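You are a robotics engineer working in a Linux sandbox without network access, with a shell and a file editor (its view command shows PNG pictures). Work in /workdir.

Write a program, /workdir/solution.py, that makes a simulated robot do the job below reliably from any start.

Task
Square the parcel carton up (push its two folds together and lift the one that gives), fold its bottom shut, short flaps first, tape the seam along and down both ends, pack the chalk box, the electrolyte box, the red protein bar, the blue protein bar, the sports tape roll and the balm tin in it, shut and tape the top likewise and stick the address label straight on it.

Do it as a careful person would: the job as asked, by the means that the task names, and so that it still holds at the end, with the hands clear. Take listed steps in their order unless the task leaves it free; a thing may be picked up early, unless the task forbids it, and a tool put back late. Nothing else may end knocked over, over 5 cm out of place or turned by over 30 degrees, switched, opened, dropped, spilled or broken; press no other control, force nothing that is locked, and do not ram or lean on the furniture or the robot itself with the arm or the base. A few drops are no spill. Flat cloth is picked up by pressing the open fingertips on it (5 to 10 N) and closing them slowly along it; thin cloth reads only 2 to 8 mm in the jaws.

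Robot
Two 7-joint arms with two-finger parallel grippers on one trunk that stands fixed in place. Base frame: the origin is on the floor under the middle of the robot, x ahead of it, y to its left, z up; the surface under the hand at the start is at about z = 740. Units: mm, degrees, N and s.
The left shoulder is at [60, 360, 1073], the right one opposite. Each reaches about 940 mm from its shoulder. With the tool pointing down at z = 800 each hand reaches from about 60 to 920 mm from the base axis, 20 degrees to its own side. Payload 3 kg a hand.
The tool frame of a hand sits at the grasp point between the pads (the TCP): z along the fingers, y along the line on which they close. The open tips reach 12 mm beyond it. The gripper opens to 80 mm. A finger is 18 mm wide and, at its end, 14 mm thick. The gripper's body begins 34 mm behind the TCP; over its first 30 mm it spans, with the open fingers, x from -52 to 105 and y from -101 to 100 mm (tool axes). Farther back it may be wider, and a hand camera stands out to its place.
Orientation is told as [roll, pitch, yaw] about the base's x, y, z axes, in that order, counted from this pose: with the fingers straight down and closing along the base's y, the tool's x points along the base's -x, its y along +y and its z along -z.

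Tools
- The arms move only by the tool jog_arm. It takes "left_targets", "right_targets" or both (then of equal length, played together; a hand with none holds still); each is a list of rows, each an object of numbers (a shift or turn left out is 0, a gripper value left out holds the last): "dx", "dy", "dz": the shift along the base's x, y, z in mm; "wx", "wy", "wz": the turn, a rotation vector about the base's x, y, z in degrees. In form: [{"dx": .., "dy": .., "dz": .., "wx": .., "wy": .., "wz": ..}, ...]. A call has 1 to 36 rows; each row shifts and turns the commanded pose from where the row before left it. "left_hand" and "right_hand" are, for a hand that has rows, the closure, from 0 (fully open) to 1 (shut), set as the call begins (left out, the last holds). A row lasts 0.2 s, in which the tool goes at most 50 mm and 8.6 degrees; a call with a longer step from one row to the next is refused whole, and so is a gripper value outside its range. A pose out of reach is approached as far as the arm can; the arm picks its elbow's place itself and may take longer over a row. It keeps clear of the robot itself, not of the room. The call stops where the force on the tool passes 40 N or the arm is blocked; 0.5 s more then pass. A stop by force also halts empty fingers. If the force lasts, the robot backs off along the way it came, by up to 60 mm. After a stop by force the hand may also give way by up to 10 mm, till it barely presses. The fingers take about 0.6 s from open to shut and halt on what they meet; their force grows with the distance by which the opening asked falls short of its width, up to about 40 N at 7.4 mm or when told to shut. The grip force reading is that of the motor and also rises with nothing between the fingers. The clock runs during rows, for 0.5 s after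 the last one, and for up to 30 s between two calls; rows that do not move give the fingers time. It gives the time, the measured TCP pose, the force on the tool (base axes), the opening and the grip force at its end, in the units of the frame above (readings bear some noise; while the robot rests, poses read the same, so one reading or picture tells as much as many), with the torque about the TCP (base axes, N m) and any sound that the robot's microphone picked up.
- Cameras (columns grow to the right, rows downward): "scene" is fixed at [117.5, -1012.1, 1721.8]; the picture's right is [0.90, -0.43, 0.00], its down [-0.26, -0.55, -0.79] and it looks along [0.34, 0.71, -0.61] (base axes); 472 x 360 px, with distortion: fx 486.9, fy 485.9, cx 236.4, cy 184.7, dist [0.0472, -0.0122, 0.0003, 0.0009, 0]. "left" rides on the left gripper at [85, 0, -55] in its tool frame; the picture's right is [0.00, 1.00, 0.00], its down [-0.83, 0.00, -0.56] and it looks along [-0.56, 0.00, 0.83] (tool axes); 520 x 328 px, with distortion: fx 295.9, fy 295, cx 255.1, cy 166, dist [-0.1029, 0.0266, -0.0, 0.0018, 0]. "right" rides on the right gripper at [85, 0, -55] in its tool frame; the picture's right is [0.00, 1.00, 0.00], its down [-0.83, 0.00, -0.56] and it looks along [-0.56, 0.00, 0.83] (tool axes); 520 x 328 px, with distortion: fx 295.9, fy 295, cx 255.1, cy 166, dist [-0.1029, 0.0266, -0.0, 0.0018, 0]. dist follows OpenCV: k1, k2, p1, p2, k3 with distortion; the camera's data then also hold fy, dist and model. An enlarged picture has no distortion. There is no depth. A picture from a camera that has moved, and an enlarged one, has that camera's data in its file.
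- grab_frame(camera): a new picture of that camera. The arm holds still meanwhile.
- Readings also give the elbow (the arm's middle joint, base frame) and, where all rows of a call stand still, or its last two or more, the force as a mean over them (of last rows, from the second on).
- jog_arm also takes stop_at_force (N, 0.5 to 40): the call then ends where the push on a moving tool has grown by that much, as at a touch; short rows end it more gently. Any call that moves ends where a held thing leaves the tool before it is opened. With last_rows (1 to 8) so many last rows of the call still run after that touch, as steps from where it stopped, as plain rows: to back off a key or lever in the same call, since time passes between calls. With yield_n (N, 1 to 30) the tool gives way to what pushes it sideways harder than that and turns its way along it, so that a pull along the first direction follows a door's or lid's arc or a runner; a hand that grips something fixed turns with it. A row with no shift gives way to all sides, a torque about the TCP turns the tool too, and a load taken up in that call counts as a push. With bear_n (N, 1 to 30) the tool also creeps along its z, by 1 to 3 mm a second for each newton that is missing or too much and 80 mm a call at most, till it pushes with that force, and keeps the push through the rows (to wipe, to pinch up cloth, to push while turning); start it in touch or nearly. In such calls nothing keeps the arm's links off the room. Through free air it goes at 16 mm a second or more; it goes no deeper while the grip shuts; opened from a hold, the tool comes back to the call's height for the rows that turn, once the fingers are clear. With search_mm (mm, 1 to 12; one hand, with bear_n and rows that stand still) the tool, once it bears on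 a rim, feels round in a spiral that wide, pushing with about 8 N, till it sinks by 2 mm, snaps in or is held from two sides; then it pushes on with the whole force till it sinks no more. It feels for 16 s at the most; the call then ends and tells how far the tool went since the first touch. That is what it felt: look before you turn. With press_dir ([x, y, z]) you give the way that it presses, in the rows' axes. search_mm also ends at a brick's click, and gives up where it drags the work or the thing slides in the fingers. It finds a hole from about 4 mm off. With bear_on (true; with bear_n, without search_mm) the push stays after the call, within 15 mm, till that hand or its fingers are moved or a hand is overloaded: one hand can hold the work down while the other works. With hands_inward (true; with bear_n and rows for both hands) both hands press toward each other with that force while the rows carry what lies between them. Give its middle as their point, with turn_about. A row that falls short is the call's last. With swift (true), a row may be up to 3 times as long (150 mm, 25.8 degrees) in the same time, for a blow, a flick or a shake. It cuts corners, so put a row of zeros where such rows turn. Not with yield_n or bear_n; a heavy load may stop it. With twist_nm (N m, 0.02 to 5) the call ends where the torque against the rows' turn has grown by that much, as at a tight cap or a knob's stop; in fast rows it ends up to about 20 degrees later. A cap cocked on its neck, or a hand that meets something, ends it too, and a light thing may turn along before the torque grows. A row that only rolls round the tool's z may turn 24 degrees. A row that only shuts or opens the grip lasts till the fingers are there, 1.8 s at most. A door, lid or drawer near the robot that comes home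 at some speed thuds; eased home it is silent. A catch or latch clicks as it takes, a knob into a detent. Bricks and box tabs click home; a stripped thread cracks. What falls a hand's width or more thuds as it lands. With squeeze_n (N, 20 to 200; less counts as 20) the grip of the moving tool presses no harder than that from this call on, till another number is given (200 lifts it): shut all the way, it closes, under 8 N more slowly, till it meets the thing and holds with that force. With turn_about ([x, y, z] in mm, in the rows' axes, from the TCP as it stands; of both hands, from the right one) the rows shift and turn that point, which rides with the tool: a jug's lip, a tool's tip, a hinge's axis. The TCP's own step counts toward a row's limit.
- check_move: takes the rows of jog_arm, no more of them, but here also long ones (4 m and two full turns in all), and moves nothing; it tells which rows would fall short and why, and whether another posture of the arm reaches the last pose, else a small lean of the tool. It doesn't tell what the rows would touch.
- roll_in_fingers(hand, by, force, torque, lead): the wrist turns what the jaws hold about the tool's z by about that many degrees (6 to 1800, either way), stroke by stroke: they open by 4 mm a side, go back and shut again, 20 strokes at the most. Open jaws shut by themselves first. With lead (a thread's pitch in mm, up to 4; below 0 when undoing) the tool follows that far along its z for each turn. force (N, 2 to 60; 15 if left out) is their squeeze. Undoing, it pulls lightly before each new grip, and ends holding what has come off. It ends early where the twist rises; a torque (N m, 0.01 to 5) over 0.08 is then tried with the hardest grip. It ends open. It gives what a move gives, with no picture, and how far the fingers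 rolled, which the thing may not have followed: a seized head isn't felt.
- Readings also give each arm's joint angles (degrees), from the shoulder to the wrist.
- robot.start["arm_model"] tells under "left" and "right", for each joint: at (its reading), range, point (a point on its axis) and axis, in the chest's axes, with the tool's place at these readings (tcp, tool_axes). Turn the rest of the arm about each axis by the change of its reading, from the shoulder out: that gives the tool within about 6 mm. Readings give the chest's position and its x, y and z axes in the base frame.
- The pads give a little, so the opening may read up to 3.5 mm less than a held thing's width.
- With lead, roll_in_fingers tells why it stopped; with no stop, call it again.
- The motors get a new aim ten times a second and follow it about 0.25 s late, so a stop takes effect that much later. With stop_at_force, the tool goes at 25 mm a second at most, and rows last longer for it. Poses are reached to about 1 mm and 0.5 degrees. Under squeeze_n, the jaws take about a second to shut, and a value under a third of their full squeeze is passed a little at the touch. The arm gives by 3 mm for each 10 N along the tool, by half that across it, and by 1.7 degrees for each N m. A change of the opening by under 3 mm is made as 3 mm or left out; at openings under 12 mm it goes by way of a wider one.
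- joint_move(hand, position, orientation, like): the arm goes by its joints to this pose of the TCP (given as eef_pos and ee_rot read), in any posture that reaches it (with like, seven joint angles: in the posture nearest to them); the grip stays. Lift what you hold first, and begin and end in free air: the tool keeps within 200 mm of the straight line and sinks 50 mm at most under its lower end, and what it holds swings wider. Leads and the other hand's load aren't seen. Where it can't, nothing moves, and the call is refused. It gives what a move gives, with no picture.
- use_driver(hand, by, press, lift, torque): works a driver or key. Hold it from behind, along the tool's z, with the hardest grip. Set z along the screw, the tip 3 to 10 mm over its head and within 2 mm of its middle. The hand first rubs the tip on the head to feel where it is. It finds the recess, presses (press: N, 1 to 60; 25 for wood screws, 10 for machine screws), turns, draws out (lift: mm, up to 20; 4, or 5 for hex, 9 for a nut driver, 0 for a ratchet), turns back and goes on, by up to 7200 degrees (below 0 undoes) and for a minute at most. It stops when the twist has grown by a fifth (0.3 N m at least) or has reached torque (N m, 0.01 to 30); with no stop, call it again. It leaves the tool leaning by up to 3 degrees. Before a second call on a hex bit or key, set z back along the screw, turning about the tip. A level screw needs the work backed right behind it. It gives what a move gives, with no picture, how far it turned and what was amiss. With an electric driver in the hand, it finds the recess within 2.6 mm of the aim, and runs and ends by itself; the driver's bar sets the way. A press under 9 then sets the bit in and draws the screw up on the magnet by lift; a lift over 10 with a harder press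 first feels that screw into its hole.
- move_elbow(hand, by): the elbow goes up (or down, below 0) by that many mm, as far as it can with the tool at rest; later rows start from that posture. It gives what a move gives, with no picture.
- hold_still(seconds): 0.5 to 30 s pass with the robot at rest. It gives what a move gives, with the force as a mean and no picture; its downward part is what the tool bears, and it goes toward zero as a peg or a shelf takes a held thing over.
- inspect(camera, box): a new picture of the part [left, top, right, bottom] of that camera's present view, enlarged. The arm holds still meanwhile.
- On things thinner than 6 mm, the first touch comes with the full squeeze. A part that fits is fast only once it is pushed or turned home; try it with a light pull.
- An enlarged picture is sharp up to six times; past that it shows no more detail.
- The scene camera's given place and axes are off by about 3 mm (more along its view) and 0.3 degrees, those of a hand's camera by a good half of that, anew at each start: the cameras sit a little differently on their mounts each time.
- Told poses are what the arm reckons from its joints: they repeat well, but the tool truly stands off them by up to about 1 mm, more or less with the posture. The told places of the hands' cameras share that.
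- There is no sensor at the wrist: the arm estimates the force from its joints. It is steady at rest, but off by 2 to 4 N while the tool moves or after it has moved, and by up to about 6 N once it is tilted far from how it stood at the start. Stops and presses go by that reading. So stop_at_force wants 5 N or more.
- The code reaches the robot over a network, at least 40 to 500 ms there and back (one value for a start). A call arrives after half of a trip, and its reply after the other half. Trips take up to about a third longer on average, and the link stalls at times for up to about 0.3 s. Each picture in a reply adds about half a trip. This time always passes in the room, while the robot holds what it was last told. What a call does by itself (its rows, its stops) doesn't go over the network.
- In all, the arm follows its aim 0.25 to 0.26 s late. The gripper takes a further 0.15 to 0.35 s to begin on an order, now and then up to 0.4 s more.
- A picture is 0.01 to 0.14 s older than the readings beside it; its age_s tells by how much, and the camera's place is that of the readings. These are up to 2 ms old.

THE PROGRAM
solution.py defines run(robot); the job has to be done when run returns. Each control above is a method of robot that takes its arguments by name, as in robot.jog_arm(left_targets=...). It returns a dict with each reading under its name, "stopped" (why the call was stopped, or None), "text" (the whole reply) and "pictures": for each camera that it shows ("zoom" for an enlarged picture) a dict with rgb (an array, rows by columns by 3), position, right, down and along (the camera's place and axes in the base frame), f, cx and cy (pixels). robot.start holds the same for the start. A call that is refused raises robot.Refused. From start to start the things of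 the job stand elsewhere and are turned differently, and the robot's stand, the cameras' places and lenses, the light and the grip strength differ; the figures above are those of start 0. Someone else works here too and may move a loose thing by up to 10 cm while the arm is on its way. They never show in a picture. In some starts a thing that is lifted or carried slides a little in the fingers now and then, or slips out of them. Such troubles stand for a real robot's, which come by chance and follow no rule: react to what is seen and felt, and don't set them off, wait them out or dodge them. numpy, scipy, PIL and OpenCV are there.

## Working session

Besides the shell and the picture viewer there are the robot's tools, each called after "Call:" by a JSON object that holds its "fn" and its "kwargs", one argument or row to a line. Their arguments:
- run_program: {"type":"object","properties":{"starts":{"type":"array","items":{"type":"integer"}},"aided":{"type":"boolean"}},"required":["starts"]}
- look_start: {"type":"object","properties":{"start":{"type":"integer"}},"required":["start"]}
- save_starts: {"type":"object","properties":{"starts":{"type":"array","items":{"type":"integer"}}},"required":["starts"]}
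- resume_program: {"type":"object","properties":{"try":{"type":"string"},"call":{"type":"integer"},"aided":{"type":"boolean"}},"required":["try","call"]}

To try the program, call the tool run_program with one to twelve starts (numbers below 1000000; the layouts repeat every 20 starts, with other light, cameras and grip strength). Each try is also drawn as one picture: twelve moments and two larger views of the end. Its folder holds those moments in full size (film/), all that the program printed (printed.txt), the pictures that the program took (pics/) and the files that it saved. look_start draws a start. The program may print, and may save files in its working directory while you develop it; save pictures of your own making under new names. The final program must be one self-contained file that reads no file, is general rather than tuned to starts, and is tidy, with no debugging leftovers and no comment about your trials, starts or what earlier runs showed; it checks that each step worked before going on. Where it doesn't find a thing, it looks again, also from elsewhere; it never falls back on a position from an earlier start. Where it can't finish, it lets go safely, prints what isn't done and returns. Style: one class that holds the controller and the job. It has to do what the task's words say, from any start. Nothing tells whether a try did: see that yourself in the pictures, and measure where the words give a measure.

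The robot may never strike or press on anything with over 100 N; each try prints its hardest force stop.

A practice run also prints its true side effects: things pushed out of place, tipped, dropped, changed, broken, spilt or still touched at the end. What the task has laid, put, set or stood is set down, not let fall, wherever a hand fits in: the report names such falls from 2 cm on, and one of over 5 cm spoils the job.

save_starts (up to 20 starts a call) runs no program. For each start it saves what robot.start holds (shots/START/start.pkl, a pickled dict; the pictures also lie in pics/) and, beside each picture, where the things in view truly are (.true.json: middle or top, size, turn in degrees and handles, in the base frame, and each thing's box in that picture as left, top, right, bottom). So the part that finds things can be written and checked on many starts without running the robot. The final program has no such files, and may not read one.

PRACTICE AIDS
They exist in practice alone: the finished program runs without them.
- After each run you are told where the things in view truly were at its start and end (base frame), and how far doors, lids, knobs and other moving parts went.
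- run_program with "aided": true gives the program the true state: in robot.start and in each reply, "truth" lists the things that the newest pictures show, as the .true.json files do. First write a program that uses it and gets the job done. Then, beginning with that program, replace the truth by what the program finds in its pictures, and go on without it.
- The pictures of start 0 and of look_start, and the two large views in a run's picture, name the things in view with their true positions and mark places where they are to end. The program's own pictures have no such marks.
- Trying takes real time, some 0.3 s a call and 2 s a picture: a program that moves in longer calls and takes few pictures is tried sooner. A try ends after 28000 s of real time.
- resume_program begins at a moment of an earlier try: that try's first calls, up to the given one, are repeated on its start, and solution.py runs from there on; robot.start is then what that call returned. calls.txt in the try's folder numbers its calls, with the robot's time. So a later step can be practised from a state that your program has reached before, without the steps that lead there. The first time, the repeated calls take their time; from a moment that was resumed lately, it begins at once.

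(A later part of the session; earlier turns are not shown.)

```bash
cd /workdir && ls && wc -l src/*.py
```

```text
dev
keep
old
pics
runs
shots
solution.py
src
start0
  144 src/a_head.py
   96 src/b_arm.py
  354 src/c_see.py
 1194 src/d_job.py
 1788 total
```

```bash
cd /workdir && cat src/a_head.py
```

```text
"""Erects, packs, tapes and labels a parcel carton with two arms.

Lengths are in mm, angles in degrees. A hand's pose is (place of the TCP, tool axes); a thing's pose is (x, y, yaw).
At the carton, s runs along its seam to the robot's left, and far runs across the seam, away from the robot.
"""
from collections import namedtuple
from functools import partial

import cv2
import numpy as np
from scipy.optimize import minimize
from scipy.spatial import cKDTree
from scipy.spatial.transform import Rotation

HANDS = ("left", "right")
X, Y, Z = np.eye(3)
DOWN = np.diag([-1.0, 1.0, -1.0])   # the tool's axes at roll = pitch = yaw = 0
CAMERA = np.array([85.0, 0, -55])   # in the tool's axes
TABLE = 740.0

Arm = namedtuple("Arm", "at low high points axes tcp tool")
View = namedtuple("View", "colour warmth eye lens")
Thing = namedtuple("Thing", "shape weights patch starts bodies ground least marks", defaults=[()])
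Load = namedtuple("Load", "name seat grip points width")    # the last two: its outline and its width in the jaws
Item = namedtuple("Item", "length width height colour side floor middle reach tilt")


class Trouble(Exception):
    """A step did not work."""


# ---- geometry ----

def vec(*a):
    return np.array(a, float)


def unit(v):
    return np.asarray(v, float) / np.linalg.norm(v)


def sin(deg):
    return np.sin(np.radians(deg))


def cos(deg):
    return np.cos(np.radians(deg))


def level(deg):
    """The horizontal direction with this heading."""
    return vec(cos(deg), sin(deg), 0)


def heading(v):
    return float(np.degrees(np.arctan2(v[1], v[0])))


def wrap(deg, period=360):
    return (deg + period / 2) % period - period / 2


def rot(axis, deg):
    return Rotation.from_rotvec(unit(axis) * deg, degrees=True).as_matrix()


def frame(z, y):
    """Axes with this z, and y as near to the given one as may be."""
    z = unit(z)
    y = unit(y - z * (y @ z))
    return np.column_stack([np.cross(y, z), y, z])


def lean(toward, deg, camera_behind=True):
    """Fingers down, tips leaning toward a direction, jaws closing level; the camera ahead or behind."""
    y = np.cross(Z, toward)
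    return frame(toward * sin(deg) - Z * cos(deg), y if camera_behind else -y)


def viewpoint(target, toward, slant, distance):
    """The hand's pose in which its camera looks at a target, slanting so many degrees from plumb toward a direction."""
    tool = lean(toward, slant - 34)
    return target - (toward * sin(slant) - Z * cos(slant)) * distance - tool @ CAMERA, tool


def overlook(spot):
    """The hand's pose in which its camera looks down on a spot of the table and on what lies around that."""
    return viewpoint(spot, X, np.interp(spot[0], [450, 900], [5, 30]), 500)


def touching(spot, outward, tool):
    """The pose in which the foremost corner of the shut fingers lies on a spot of a face."""
    corner = vec(9, 14, 12) * np.clip(-tool.T @ outward / 0.15, -1, 1)
    return spot - tool @ vec(corner[0], corner[1], 12), tool


def between(a, b, step, turn):
    """How many steps lead from pose a to pose b."""
    angle = np.degrees(Rotation.from_matrix(b[1] @ a[1].T).magnitude())
    return max(1, int(np.ceil(np.linalg.norm(b[0] - a[0]) / step)), int(np.ceil(angle / turn)))


def blend(a, b, n):
    """n poses that lead evenly from a to b."""
    turn = Rotation.from_matrix(b[1] @ a[1].T).as_rotvec()
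    return [(a[0] + (b[0] - a[0]) * k, Rotation.from_rotvec(turn * k).as_matrix() @ a[1])
            for k in np.arange(1, n + 1) / n]


def shifted(pose, by):
    return pose[0] + by, pose[1]


def placed(points, pose):
    """Points given in a thing's own axes, when it stands on the table at a pose."""
    c, s = cos(pose[2]), sin(pose[2])
    return np.asarray(points) @ [[c, s, 0], [-s, c, 0], [0, 0, 1]] + (*pose[:2], TABLE)


def moved(grip, seat, goal):
    """Where a hand's grip on a thing comes to be, when that goes from one pose to another."""
    turn = rot(Z, goal[2] - seat[2])
    return vec(*goal[:2], 0) + turn @ (grip[0] - (*seat[:2], 0)), turn @ grip[1]


def block(length, width, low, high, at=(0, 0)):
    return np.array([[at[0] + i * length / 2, at[1] + j * width / 2, z]
                     for z in (low, high) for i in (-1, 1) for j in (-1, 1)], float)


def disc(diameter, low, high, at=(0, 0)):
    return np.array([level(a) * diameter / 2 + (*at, z) for z in (low, high) for a in range(0, 360, 20)])


def distance(points, bodies, pose):
    """How far points keep from a thing, whose bodies are (x, y, half length, half width, rounding, height, taper)."""
    x, y, z = np.moveaxis((points - (*pose[:2], TABLE)) @ rot(Z, pose[2]), -1, 0)
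    gaps = []
    for u, v, length, width, rounding, height, taper in bodies:
        a, b = abs(x - u) - length + taper * z, abs(y - v) - width
        beside = np.hypot(a.clip(0), b.clip(0)) + np.maximum(a, b).clip(None, 0) - rounding
        gaps.append(np.maximum(beside, z - height))
    return np.min(gaps, axis=0)
```

```bash
cd /workdir && sed -n 1,420p src/d_job.py
```

```text
class Packer:
    """Drives the robot through the job."""

    def __init__(self, robot):
        self.robot = robot
        self.last = robot.start
        chest = np.array(self.last["chest position"], float)
        self.arms = {h: read_arm(self.last["arm_model"][h], chest) for h in HANDS}
        self.aim = {h: self.pose(h) for h in HANDS}         # where each hand was last told to go
        self.loads = {}                                     # what each hand carries
        self.dropped = set()                                # the items that may have got into the carton
        self.fallen = set()                                 # what has slipped out and has not been seen since
        self.cameras = {}
        self.things = dict(THINGS)
        self.poses = {}                                     # where each thing on the table was seen last
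        self.site = BEST_SITE                               # where the carton is worked on
        self.corners = None                                 # of the table
        self.gun_home = None                                # where the gun belongs, while it is away from there
        self.gun_seat = None                                # where it was lifted last
        self.taped = False                                  # whether a strip is laid and has yet to be checked

    def steps(self):
        return [("find the things", self.survey),
                ("make room", self.make_room),
                ("open the carton", self.open_up),
                ("square it", self.square_up),
                ("fold the bottom shut", partial(self.fold, ON_LEGS)),
                ("tape the bottom", partial(self.seal, ON_LEGS)),
                ("keep the room free", self.make_room),
                ("turn the carton over", self.turn_over),
                *[("pack the " + name, partial(self.pack, name)) for name in ITEMS],
                ("fold the top shut", partial(self.fold, UPRIGHT)),
                ("tape the top", partial(self.seal, UPRIGHT)),
                ("take the label", self.take_label),
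                ("stick the label on", self.stick_label),
                ("put the tape gun back", self.return_gun)]

    def run(self):
        steps = self.steps()
        for k, (what, step) in enumerate(steps):
            self.trace("== " + what)
            for last_try in (False, False, False, True):
                try:
                    step()
                    break
                except (Trouble, self.robot.Refused) as why:
                    print(f"Trouble in trying to {what}: {why}")
                    self.trouble()
                    self.get_clear(last_try)
            else:
                return print("Not done: " + ", ".join(what for what, _ in steps[k:]) + ".")
        print("The parcel is packed, taped and labelled.")

    def get_clear(self, for_good):
        """Draws the hands back and sets their loads down, so that a step can begin anew; the label stays in hand."""
        def unload(hand):
            if self.holds(hand) and (for_good or self.loads[hand].name != "label"):
                self.put_back(hand)

        for clear in (self.back_off, unload, self.park):
            for hand in reversed(HANDS):
                try:
                    clear(hand)
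                except (Trouble, self.robot.Refused) as why:
                    print(f"The {hand} hand does not get clear: {why}")

    # ---- moving ----

    def pose(self, hand):
        turn = Rotation.from_euler("xyz", self.last[hand + "_ee_rot"], degrees=True)
        return np.array(self.last[hand + "_eef_pos"], float), turn.as_matrix() @ DOWN

    def opening(self, hand):
        return float(self.last[hand + "_opening"])

    def joints(self, hand):
        return np.radians(self.last[hand + "_joint angles"])

    def move(self, step=45, turn=8, jaws=None, may_stop=False, **options):
        """Takes the hands through lists of poses together; jaws gives openings in mm. Tells why it stopped, if so."""
        ways = {h: options.pop(h) for h in HANDS if h in options}
        ways = {h: way if isinstance(way, list) else [way] for h, way in ways.items()}
        paths = {h: [self.aim[h]] for h in ways}
        for k in range(max(map(len, ways.values()))):
            goals = {h: way[min(k, len(way) - 1)] for h, way in ways.items()}
            n = max(between(paths[h][-1], goals[h], step, turn) for h in ways)
            for h in ways:
                paths[h] += blend(paths[h][-1], goals[h], n)
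        for h, opening in (jaws or {}).items():
            options[h + "_hand"] = float(np.clip(1 - opening / 80, 0, 1))
        for k in range(0, len(next(iter(paths.values()))) - 1, 36):
            for h, path in paths.items():
                options[h + "_targets"] = [self.row(a, b) for a, b in zip(path[k:k + 36], path[k + 1:k + 37])]
            self.last = self.robot.jog_arm(**options)
            short = [line for line in self.last["text"].splitlines() if "out of reach" in line or "would meet" in line]
            why = self.last["stopped"] or "".join(short)
            if why:
                self.aim.update({h: self.pose(h) for h in ways})
                if may_stop:
                    return why
                raise Trouble(why)
        self.aim.update({h: path[-1] for h, path in paths.items()})
        return None

    @staticmethod
    def row(a, b):
        turn = Rotation.from_matrix(b[1] @ a[1].T).as_rotvec(degrees=True)
        return dict(zip(("dx", "dy", "dz", "wx", "wy", "wz"), map(float, np.r_[b[0] - a[0], turn])))

    def nudge(self, hand, by, **options):
        return self.move(**{hand: shifted(self.aim[hand], by)}, **options)

    def set_jaws(self, hand, opening, rows=4, **options):
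        """Opens or shuts the jaws, waits for them and gives their opening."""
        self.move(**{hand: [self.aim[hand]] * rows}, jaws={hand: opening}, **options)
        return self.opening(hand)

    def wait(self, seconds):
        self.last = self.robot.hold_still(seconds=float(seconds))

    def room(self, points, *ignored):
        """How far points keep from the things on the table."""
        gaps = [distance(points, self.things[name].bodies, pose)
                for name, pose in self.poses.items() if name not in ignored]
        return np.min([np.full(points.shape[:-1], 1e3), *gaps], axis=0)

    def hand_room(self, hand, pose, opening, *ignored):
        points = np.vstack([pose[0] + hull(opening) @ pose[1].T, wrist(pose, self.arms[hand].points[0])])
        return self.room(points, *ignored).min()

    def raised(self, hand, pose, height):
        """A pose that much higher and, where the arm would have to fold tightly, farther from the shoulder."""
        wrist = (pose[0] - 210 * pose[1][:, 2] - self.arms[hand].points[0]) * (1, 1, 0)
        outward = max(0, 360 - np.linalg.norm(wrist)) * np.interp(height, [45, 130], [0, 1])
        return shifted(pose, Z * height + unit(wrist) * outward)

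    def other_arm(self, hand):
        other = HANDS[hand == "left"]
        return skeleton(self.arms[other], self.joints(other)[None])[0]

    def plan(self, hand, path, like=None):
        """The room that an arm has along a path, and the posture to begin it in; like asks for one of that kind."""
        def gap(limbs):
            apart = np.linalg.norm(limbs[:, :, None] - other, axis=3).min((1, 2))
            return np.minimum(apart - 120, self.room(limbs[:, :16]).min(1) - 45)

        other = self.other_arm(hand)[slice(None) if like is None else slice(2, 6)]
        near = self.joints(hand) if like is None else np.radians(like)
        return best_posture(self.arms[hand], path, near, gap, like is not None)

    def outline(self, hand):
        """Points on a hand and on its load, in the tool's axes."""
        return np.vstack([hull(self.opening(hand)), *[self.loads[h].points for h in self.loads if h == hand]])

    def clearance(self, hand, q):
        """How far a hand and its load keep, in each posture, from the things on the table and from the arms."""
        tcp, R = forward(self.arms[hand], q)[:2]
        points = tcp[:, None] + self.outline(hand) @ R.transpose(0, 2, 1)
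        limbs = np.vstack([self.other_arm(hand), skeleton(self.arms[hand], q[:1])[0, 2:6]])
        gaps = np.min([points[..., 2] - TABLE - 40, self.room(points), cKDTree(limbs).query(points)[0] - 70], axis=0)
        return np.minimum(gaps.min(1), self.room(skeleton(self.arms[hand], q)[:, 10:26]).min(1) - 50)

    def detour(self, hand, start, goal):
        """Postures that lead from start to goal, with a bulge where the even way would graze something."""
        arm, rng = self.arms[hand], np.random.default_rng(0)
        wanted = min(35, *self.clearance(hand, np.array([start, goal]))) - 5

        def spare(bulges):
            vias = [np.clip(start + (goal - start) * k + bulges, arm.low + 0.1, arm.high - 0.1) for k in (0.2, 0.8)]
            stops = [start + 0 * bulges, *vias, goal + 0 * bulges]
            q = np.concatenate([np.linspace(a, b, n) for a, b, n in zip(stops, stops[1:], (6, 14, 6))])
            return self.clearance(hand, q.reshape(-1, 7)).reshape(len(q), -1).min(0), np.stack(vias, 1)

        best = np.zeros((1, 7))
        if spare(best)[0][0] > wanted:
            return [goal]
        for spread in (0.3, 0.2, 0.1):
            bulges = np.vstack([best, best + rng.normal(0, spread, (60, 7))])
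            room, vias = spare(bulges)
            k = np.argmax(np.minimum(room, wanted) - 15 * np.linalg.norm(bulges, axis=1))
            best = bulges[k:k + 1]
        if room[k] < wanted - 10: self.trace("swing%d" % room[k])
        return [*vias[k], goal]

    def swing(self, hand, path, like=None, jog=False):
        """Goes through free air to the first pose of a path, in a posture that suits the whole path."""
        if not jog and between(self.aim[hand], path[0], 15, 8) > 1:
            room, posture = self.plan(hand, path, like)
            self.planned(hand, room, path)
            for stop in self.detour(hand, self.joints(hand), posture):
                self.turn_joints(hand, stop)
        self.move(**{hand: path[0]})

    def turn_joints(self, hand, goal, halvings=3):
        """Moves the joints evenly to a posture; a way that the robot finds too curved is taken in parts."""
        tcp, R = forward(self.arms[hand], goal[None])[:2]
        try:
            self.last = self.robot.joint_move(
                hand=hand, position=tcp[0].tolist(), like=np.degrees(goal).tolist(),
                orientation=Rotation.from_matrix(R[0] @ DOWN).as_euler("xyz", degrees=True).tolist())
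        except self.robot.Refused as why:
            if not halvings:
                raise Trouble(str(why))
            self.turn_joints(hand, (self.joints(hand) + goal) / 2, halvings - 1)
            return self.turn_joints(hand, goal, halvings - 1)
        self.aim[hand] = self.pose(hand)
        if self.last["stopped"]:
            raise Trouble(self.last["stopped"])

    def park(self, *hands):
        """Takes hands aside, to where they watch the carton."""
        for hand in hands:
            side = 1 if hand == "left" else -1
            self.swing(hand, [viewpoint(self.site + Z * 150, level(-70 * side), 48, 560)], PARK_POSTURE)

    def back_off(self, hand):
        """Draws a hand back and up from where it works; what it does not carry, it lets go."""
        self.aim[hand] = self.pose(hand)
        self.set_jaws(hand, 0 if hand in self.loads else max(40, self.opening(hand)), may_stop=True)
        if self.aim[hand][0][2] < TABLE + 330:
            self.nudge(hand, -50 * self.aim[hand][1][:, 2] + Z * 10, step=10, may_stop=True)
            self.nudge(hand, Z * 90, step=20, may_stop=True)

    # ---- carrying ----

    def lift(self, hand, name, grip, points, width):
        """Lifts the thing of this width that a hand has gripped; the points outline it in its own axes."""
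        seat = self.poses[name]
        self.loads[hand] = Load(name, seat, grip, (placed(points, seat) - grip[0]) @ grip[1], width)
        if not self.holds(hand):
            raise Trouble(f"the {name} is not in the fingers")
        del self.poses[name]
        self.move(**{hand: shifted(grip, Z * 30)}, step=6)
        self.move(**{hand: [self.raised(hand, grip, h) for h in (60, 150)]}, step=20)

    def holds(self, hand):
        """Tells if a hand has a load; one that has slipped out is to be looked for below the hand."""
        if hand in self.loads and abs(self.opening(hand) - self.loads[hand].width) > 6:
            load = self.loads.pop(hand)
            self.poses[load.name] = load.seat + (self.pose(hand)[0] - load.grip[0]) * (1, 1, 0)
            self.fallen.add(load.name)
        return hand in self.loads

    def release(self, hand, opening):
        self.set_jaws(hand, min(80, opening), squeeze_n=200)
        del self.loads[hand]

    def put_back(self, hand, seat=None):
        """Sets what a hand carries down where it was taken, or else at a pose."""
        load = self.loads[hand]
        seat = load.seat if seat is None else seat
        grip = moved(load.grip, load.seat, seat)
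        self.swing(hand, [self.raised(hand, grip, h) for h in (140, 45, 0)])
        self.move(**{hand: [shifted(grip, Z * 60), shifted(grip, Z * 25)]}, step=25)
        self.move(**{hand: shifted(grip, -Z * 2)}, step=3, stop_at_force=12, may_stop=True)
        self.release(hand, load.width + 30)
        self.poses[load.name] = seat
        self.move(**{hand: shifted(grip, Z * 45)}, step=12)
        self.move(**{hand: self.raised(hand, grip, 130)})

    def drag(self, hand, name, touch, shift):
        """Presses a hand's fingertips on a thing, from the pose where they touch it, and slides that over the table."""
        self.swing(hand, [shifted(touch, Z * 60), touch, shifted(touch, shift)])
        self.move(**{hand: shifted(touch, Z * 20)}, step=20)
        self.move(**{hand: shifted(touch, Z * 4)}, step=4, stop_at_force=14)
        for _ in range(12):
            self.nudge(hand, -Z * 1.2)
            if self.last[hand + "_wrist_force"][2] > 12:
                break
        self.trace("pressed")
        self.nudge(hand, shift, step=5)
        self.trace("slid")
        self.nudge(hand, Z * 50, step=10)
        self.poses[name] = self.poses[name] + shift

    def drag_carton(self, along, height, shift):
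        centre, length, _ = self.place("carton")
        tool = lean(length * np.sign(-length[1]), 0)
        self.set_jaws("left", 66)
        self.drag("left", "carton", touching(centre + length * along + Z * height, Z, tool), shift)

    # ---- looking ----

    def snap(self, hand):
        return self.robot.grab_frame(camera=hand)["pictures"][hand]

    def look(self, hand):
        return sort_colours(self.snap(hand), self.cameras[hand], self.pose(hand), self.opening(hand))

    def place(self, name):
        """A thing's middle on the table, the direction of its length, and the direction to the right of that."""
        x, y, yaw = self.poses[name][:3]
        return vec(x, y, TABLE), level(yaw), level(yaw - 90)

    def expect(self, thing, *shape, at=None):
        """Notes the form that the carton should have now and, if it was moved, its middle and yaw."""
        pose = self.poses["carton"][:3] if at is None else (*at[0][:2], at[1])
        self.things["carton"], self.poses["carton"] = thing, vec(*pose, *shape)

    def sight(self, name, views, rigid=True):
        """Looks for a thing in views, first where it was seen last; notes its pose and tells if it was found."""
        forms = FORMS[name] if name in self.fallen else [self.things[name]]
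        tracked = name in self.poses and name not in self.fallen
        nearby = (*fit(views, forms[0], self.poses[name], rigid), forms[0]) if tracked else (0, None, forms[0])
        matches = [nearby] if nearby[0] >= forms[0].least else [
            (quality, pose, form) for form in forms for view in views for quality, pose in search(view, form)
            if self.room(sight_line(view, pose), name).min() > 0]
        self.seen(name, matches + [nearby], views)
        matches = [match for match in matches if match[0] >= match[2].least]
        if name in ITEMS and nearby[0] > 0.55 and self.is_at(name, nearby[1]):     # dim in the hand's shadow
            matches.append(nearby)
        if matches:
            _, self.poses[name], self.things[name] = max(matches, key=lambda m: m[0] + 0.06 * (m[2] is forms[0]))
            self.fallen.discard(name)
        return bool(matches)

    def find(self, name, *hands, rigid=True):
        """Looks for a thing from where these hands are, and if need be with the last of them from elsewhere."""
        if name not in self.fallen and self.sight(name, [self.look(h) for h in hands], rigid):
            return
        hand = hands[-1]
        side = 1 if hand == "left" else -1
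        spots = [self.place(name)[0]] if name in self.poses else []
        for spot in spots + [vec(x, y * side, TABLE) for y in (330, 100, 520, -80) for x in (680, 450, 820)]:
            if self.plan(hand, [overlook(spot)])[0] > 8:
                self.swing(hand, [overlook(spot)])
                if self.sight(name, [self.look(hand)], rigid):
                    return
        raise Trouble(f"the {name} is not to be found")

    def is_at(self, name, pose):
        return abs(self.poses[name] - pose)[:3].max() < 12

    def sightings(self, name, *hands):
        """Gives a thing's place, to go toward, again and again till a look from there shows that it has stayed."""
        for _ in range(5):
            before = self.poses[name]
            yield self.place(name)
            self.find(name, *hands)
            if self.is_at(name, before):
                yield self.place(name)
                return
        raise Trouble(f"the {name} does not stay in one place")

    def approach(self, hand, name, grasp):
        """Brings a hand close over a thing and gives its grip; begins anew if the thing moves.

        grasp() picks the grip and the poses that are to follow it.
        """
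        for trust in (False, True, True):
            for _ in self.sightings(name, hand):
                seat, (grip, *onward) = self.poses[name], grasp()
                self.swing(hand, [self.raised(hand, grip, h) for h in (130, 45, 0)] + onward)
            self.move(**{hand: shifted(grip, Z * 45)}, stop_at_force=14)
            if (self.sight(name, [self.look(hand)]) or trust) and self.is_at(name, seat):
                return moved(grip, seat, self.poses[name])
            self.move(**{hand: self.raised(hand, grip, 130)})
        raise Trouble(f"the {name} does not stay in one place")

    def watch(self):
        """Has both hands stand back and look at the carton; gives the numbers of its shape."""
        self.park(*HANDS)
        self.find("carton", *HANDS, rigid=False)
        return self.poses["carton"][3:]

    def survey(self):
        """Looks the table over, calibrates the hands' cameras, finds all things and chooses where to work."""
        shots = {h: [] for h in HANDS}
        for spots in SURVEY:
            self.move(**{h: viewpoint(vec(*spot, TABLE), X, np.interp(spot[0], [450, 900], [5, 25]), 560)
                         for h, spot in zip(HANDS, spots)}, jaws=dict(left=80, right=80))
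            for h in HANDS:
                shots[h].append((self.snap(h), self.pose(h)))
        self.cameras = {h: calibrate([picture for picture, _ in shots[h]]) for h in HANDS}
        views = [sort_colours(picture, self.cameras[h], pose, 80) for h in HANDS for picture, pose in shots[h]]
        for name in ("carton", "tape gun", "leaflet", "label", *reversed(ITEMS)):
            if not self.sight(name, views) and name != "leaflet":
                self.find(name, "left" if name in ITEMS else "right")
        self.corners = table_corners(views)
        self.poses["right bench"] = vec(0, self.corners[0, 1] - 30, 0)
        self.poses["left bench"] = vec(0, self.corners[1, 1] + 100, 180)
        self.choose_site()

    # ---- after a fall ----

    def recover(self, hand, name):
        """Finds a thing that has slipped out of a hand and, if it has landed badly, lays it right."""
        for _ in range(4):
            if name in self.fallen:
                self.set_jaws(hand, 80)
                self.find(name, hand)
            if self.things[name].shape not in (THINGS[name].shape, OVERTURNED.shape):
                self.topple(hand, name)
            elif name == "tape gun" and self.gun_access(self.poses[name]) < -4:
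                self.free_gun()
            elif self.things[name] is OVERTURNED:
                self.flip_gun()
            else:
                return
            self.fallen.add(name)
        raise Trouble(f"the {name} does not come to lie the right way")

    def topple(self, hand, name):
        """Pinches a thing that stands on its edge by its top, and tilts it as far as the table lets the hand go."""
        def way(side, camera_behind):
            foot = centre + along * ahead + across * side * half + Z * 4
            arc = [(foot + turn @ (Z * (height + 2) - across * side * half), turn @ lean(along, 0, camera_behind))
                   for turn in (rot(along, side * angle) for angle in range(0, 71, 2))]
            arc = [pose for pose in arc if (pose[0] + hull(2 * half) @ pose[1].T)[:, 2].min() > TABLE + 2.5]
            return [self.raised(hand, arc[0], 130), shifted(arc[0], -Z * 4), *arc[::-4][::-1],
                    shifted(arc[-1], -40 * arc[-1][1][:, 2])]

        def merit(how):
            landing = placed(np.vstack(thing.shape()) * (1, 1, 0.1), self.poses[name]) + across * how[0] * height
            onto_plate = how[0] * ((thing is NOSE_DOWN) - (thing is ON_EDGE))
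            return (min(20, self.plan(hand, way(*how))[0]) + min(10, self.hand_room(hand, way(*how)[-2], 60, name))
                    + min(10, self.room(landing, name).min(), (landing[:, :2] - self.corners[0]).min()) + 8 * onto_plate)

        thing = self.things[name]
```

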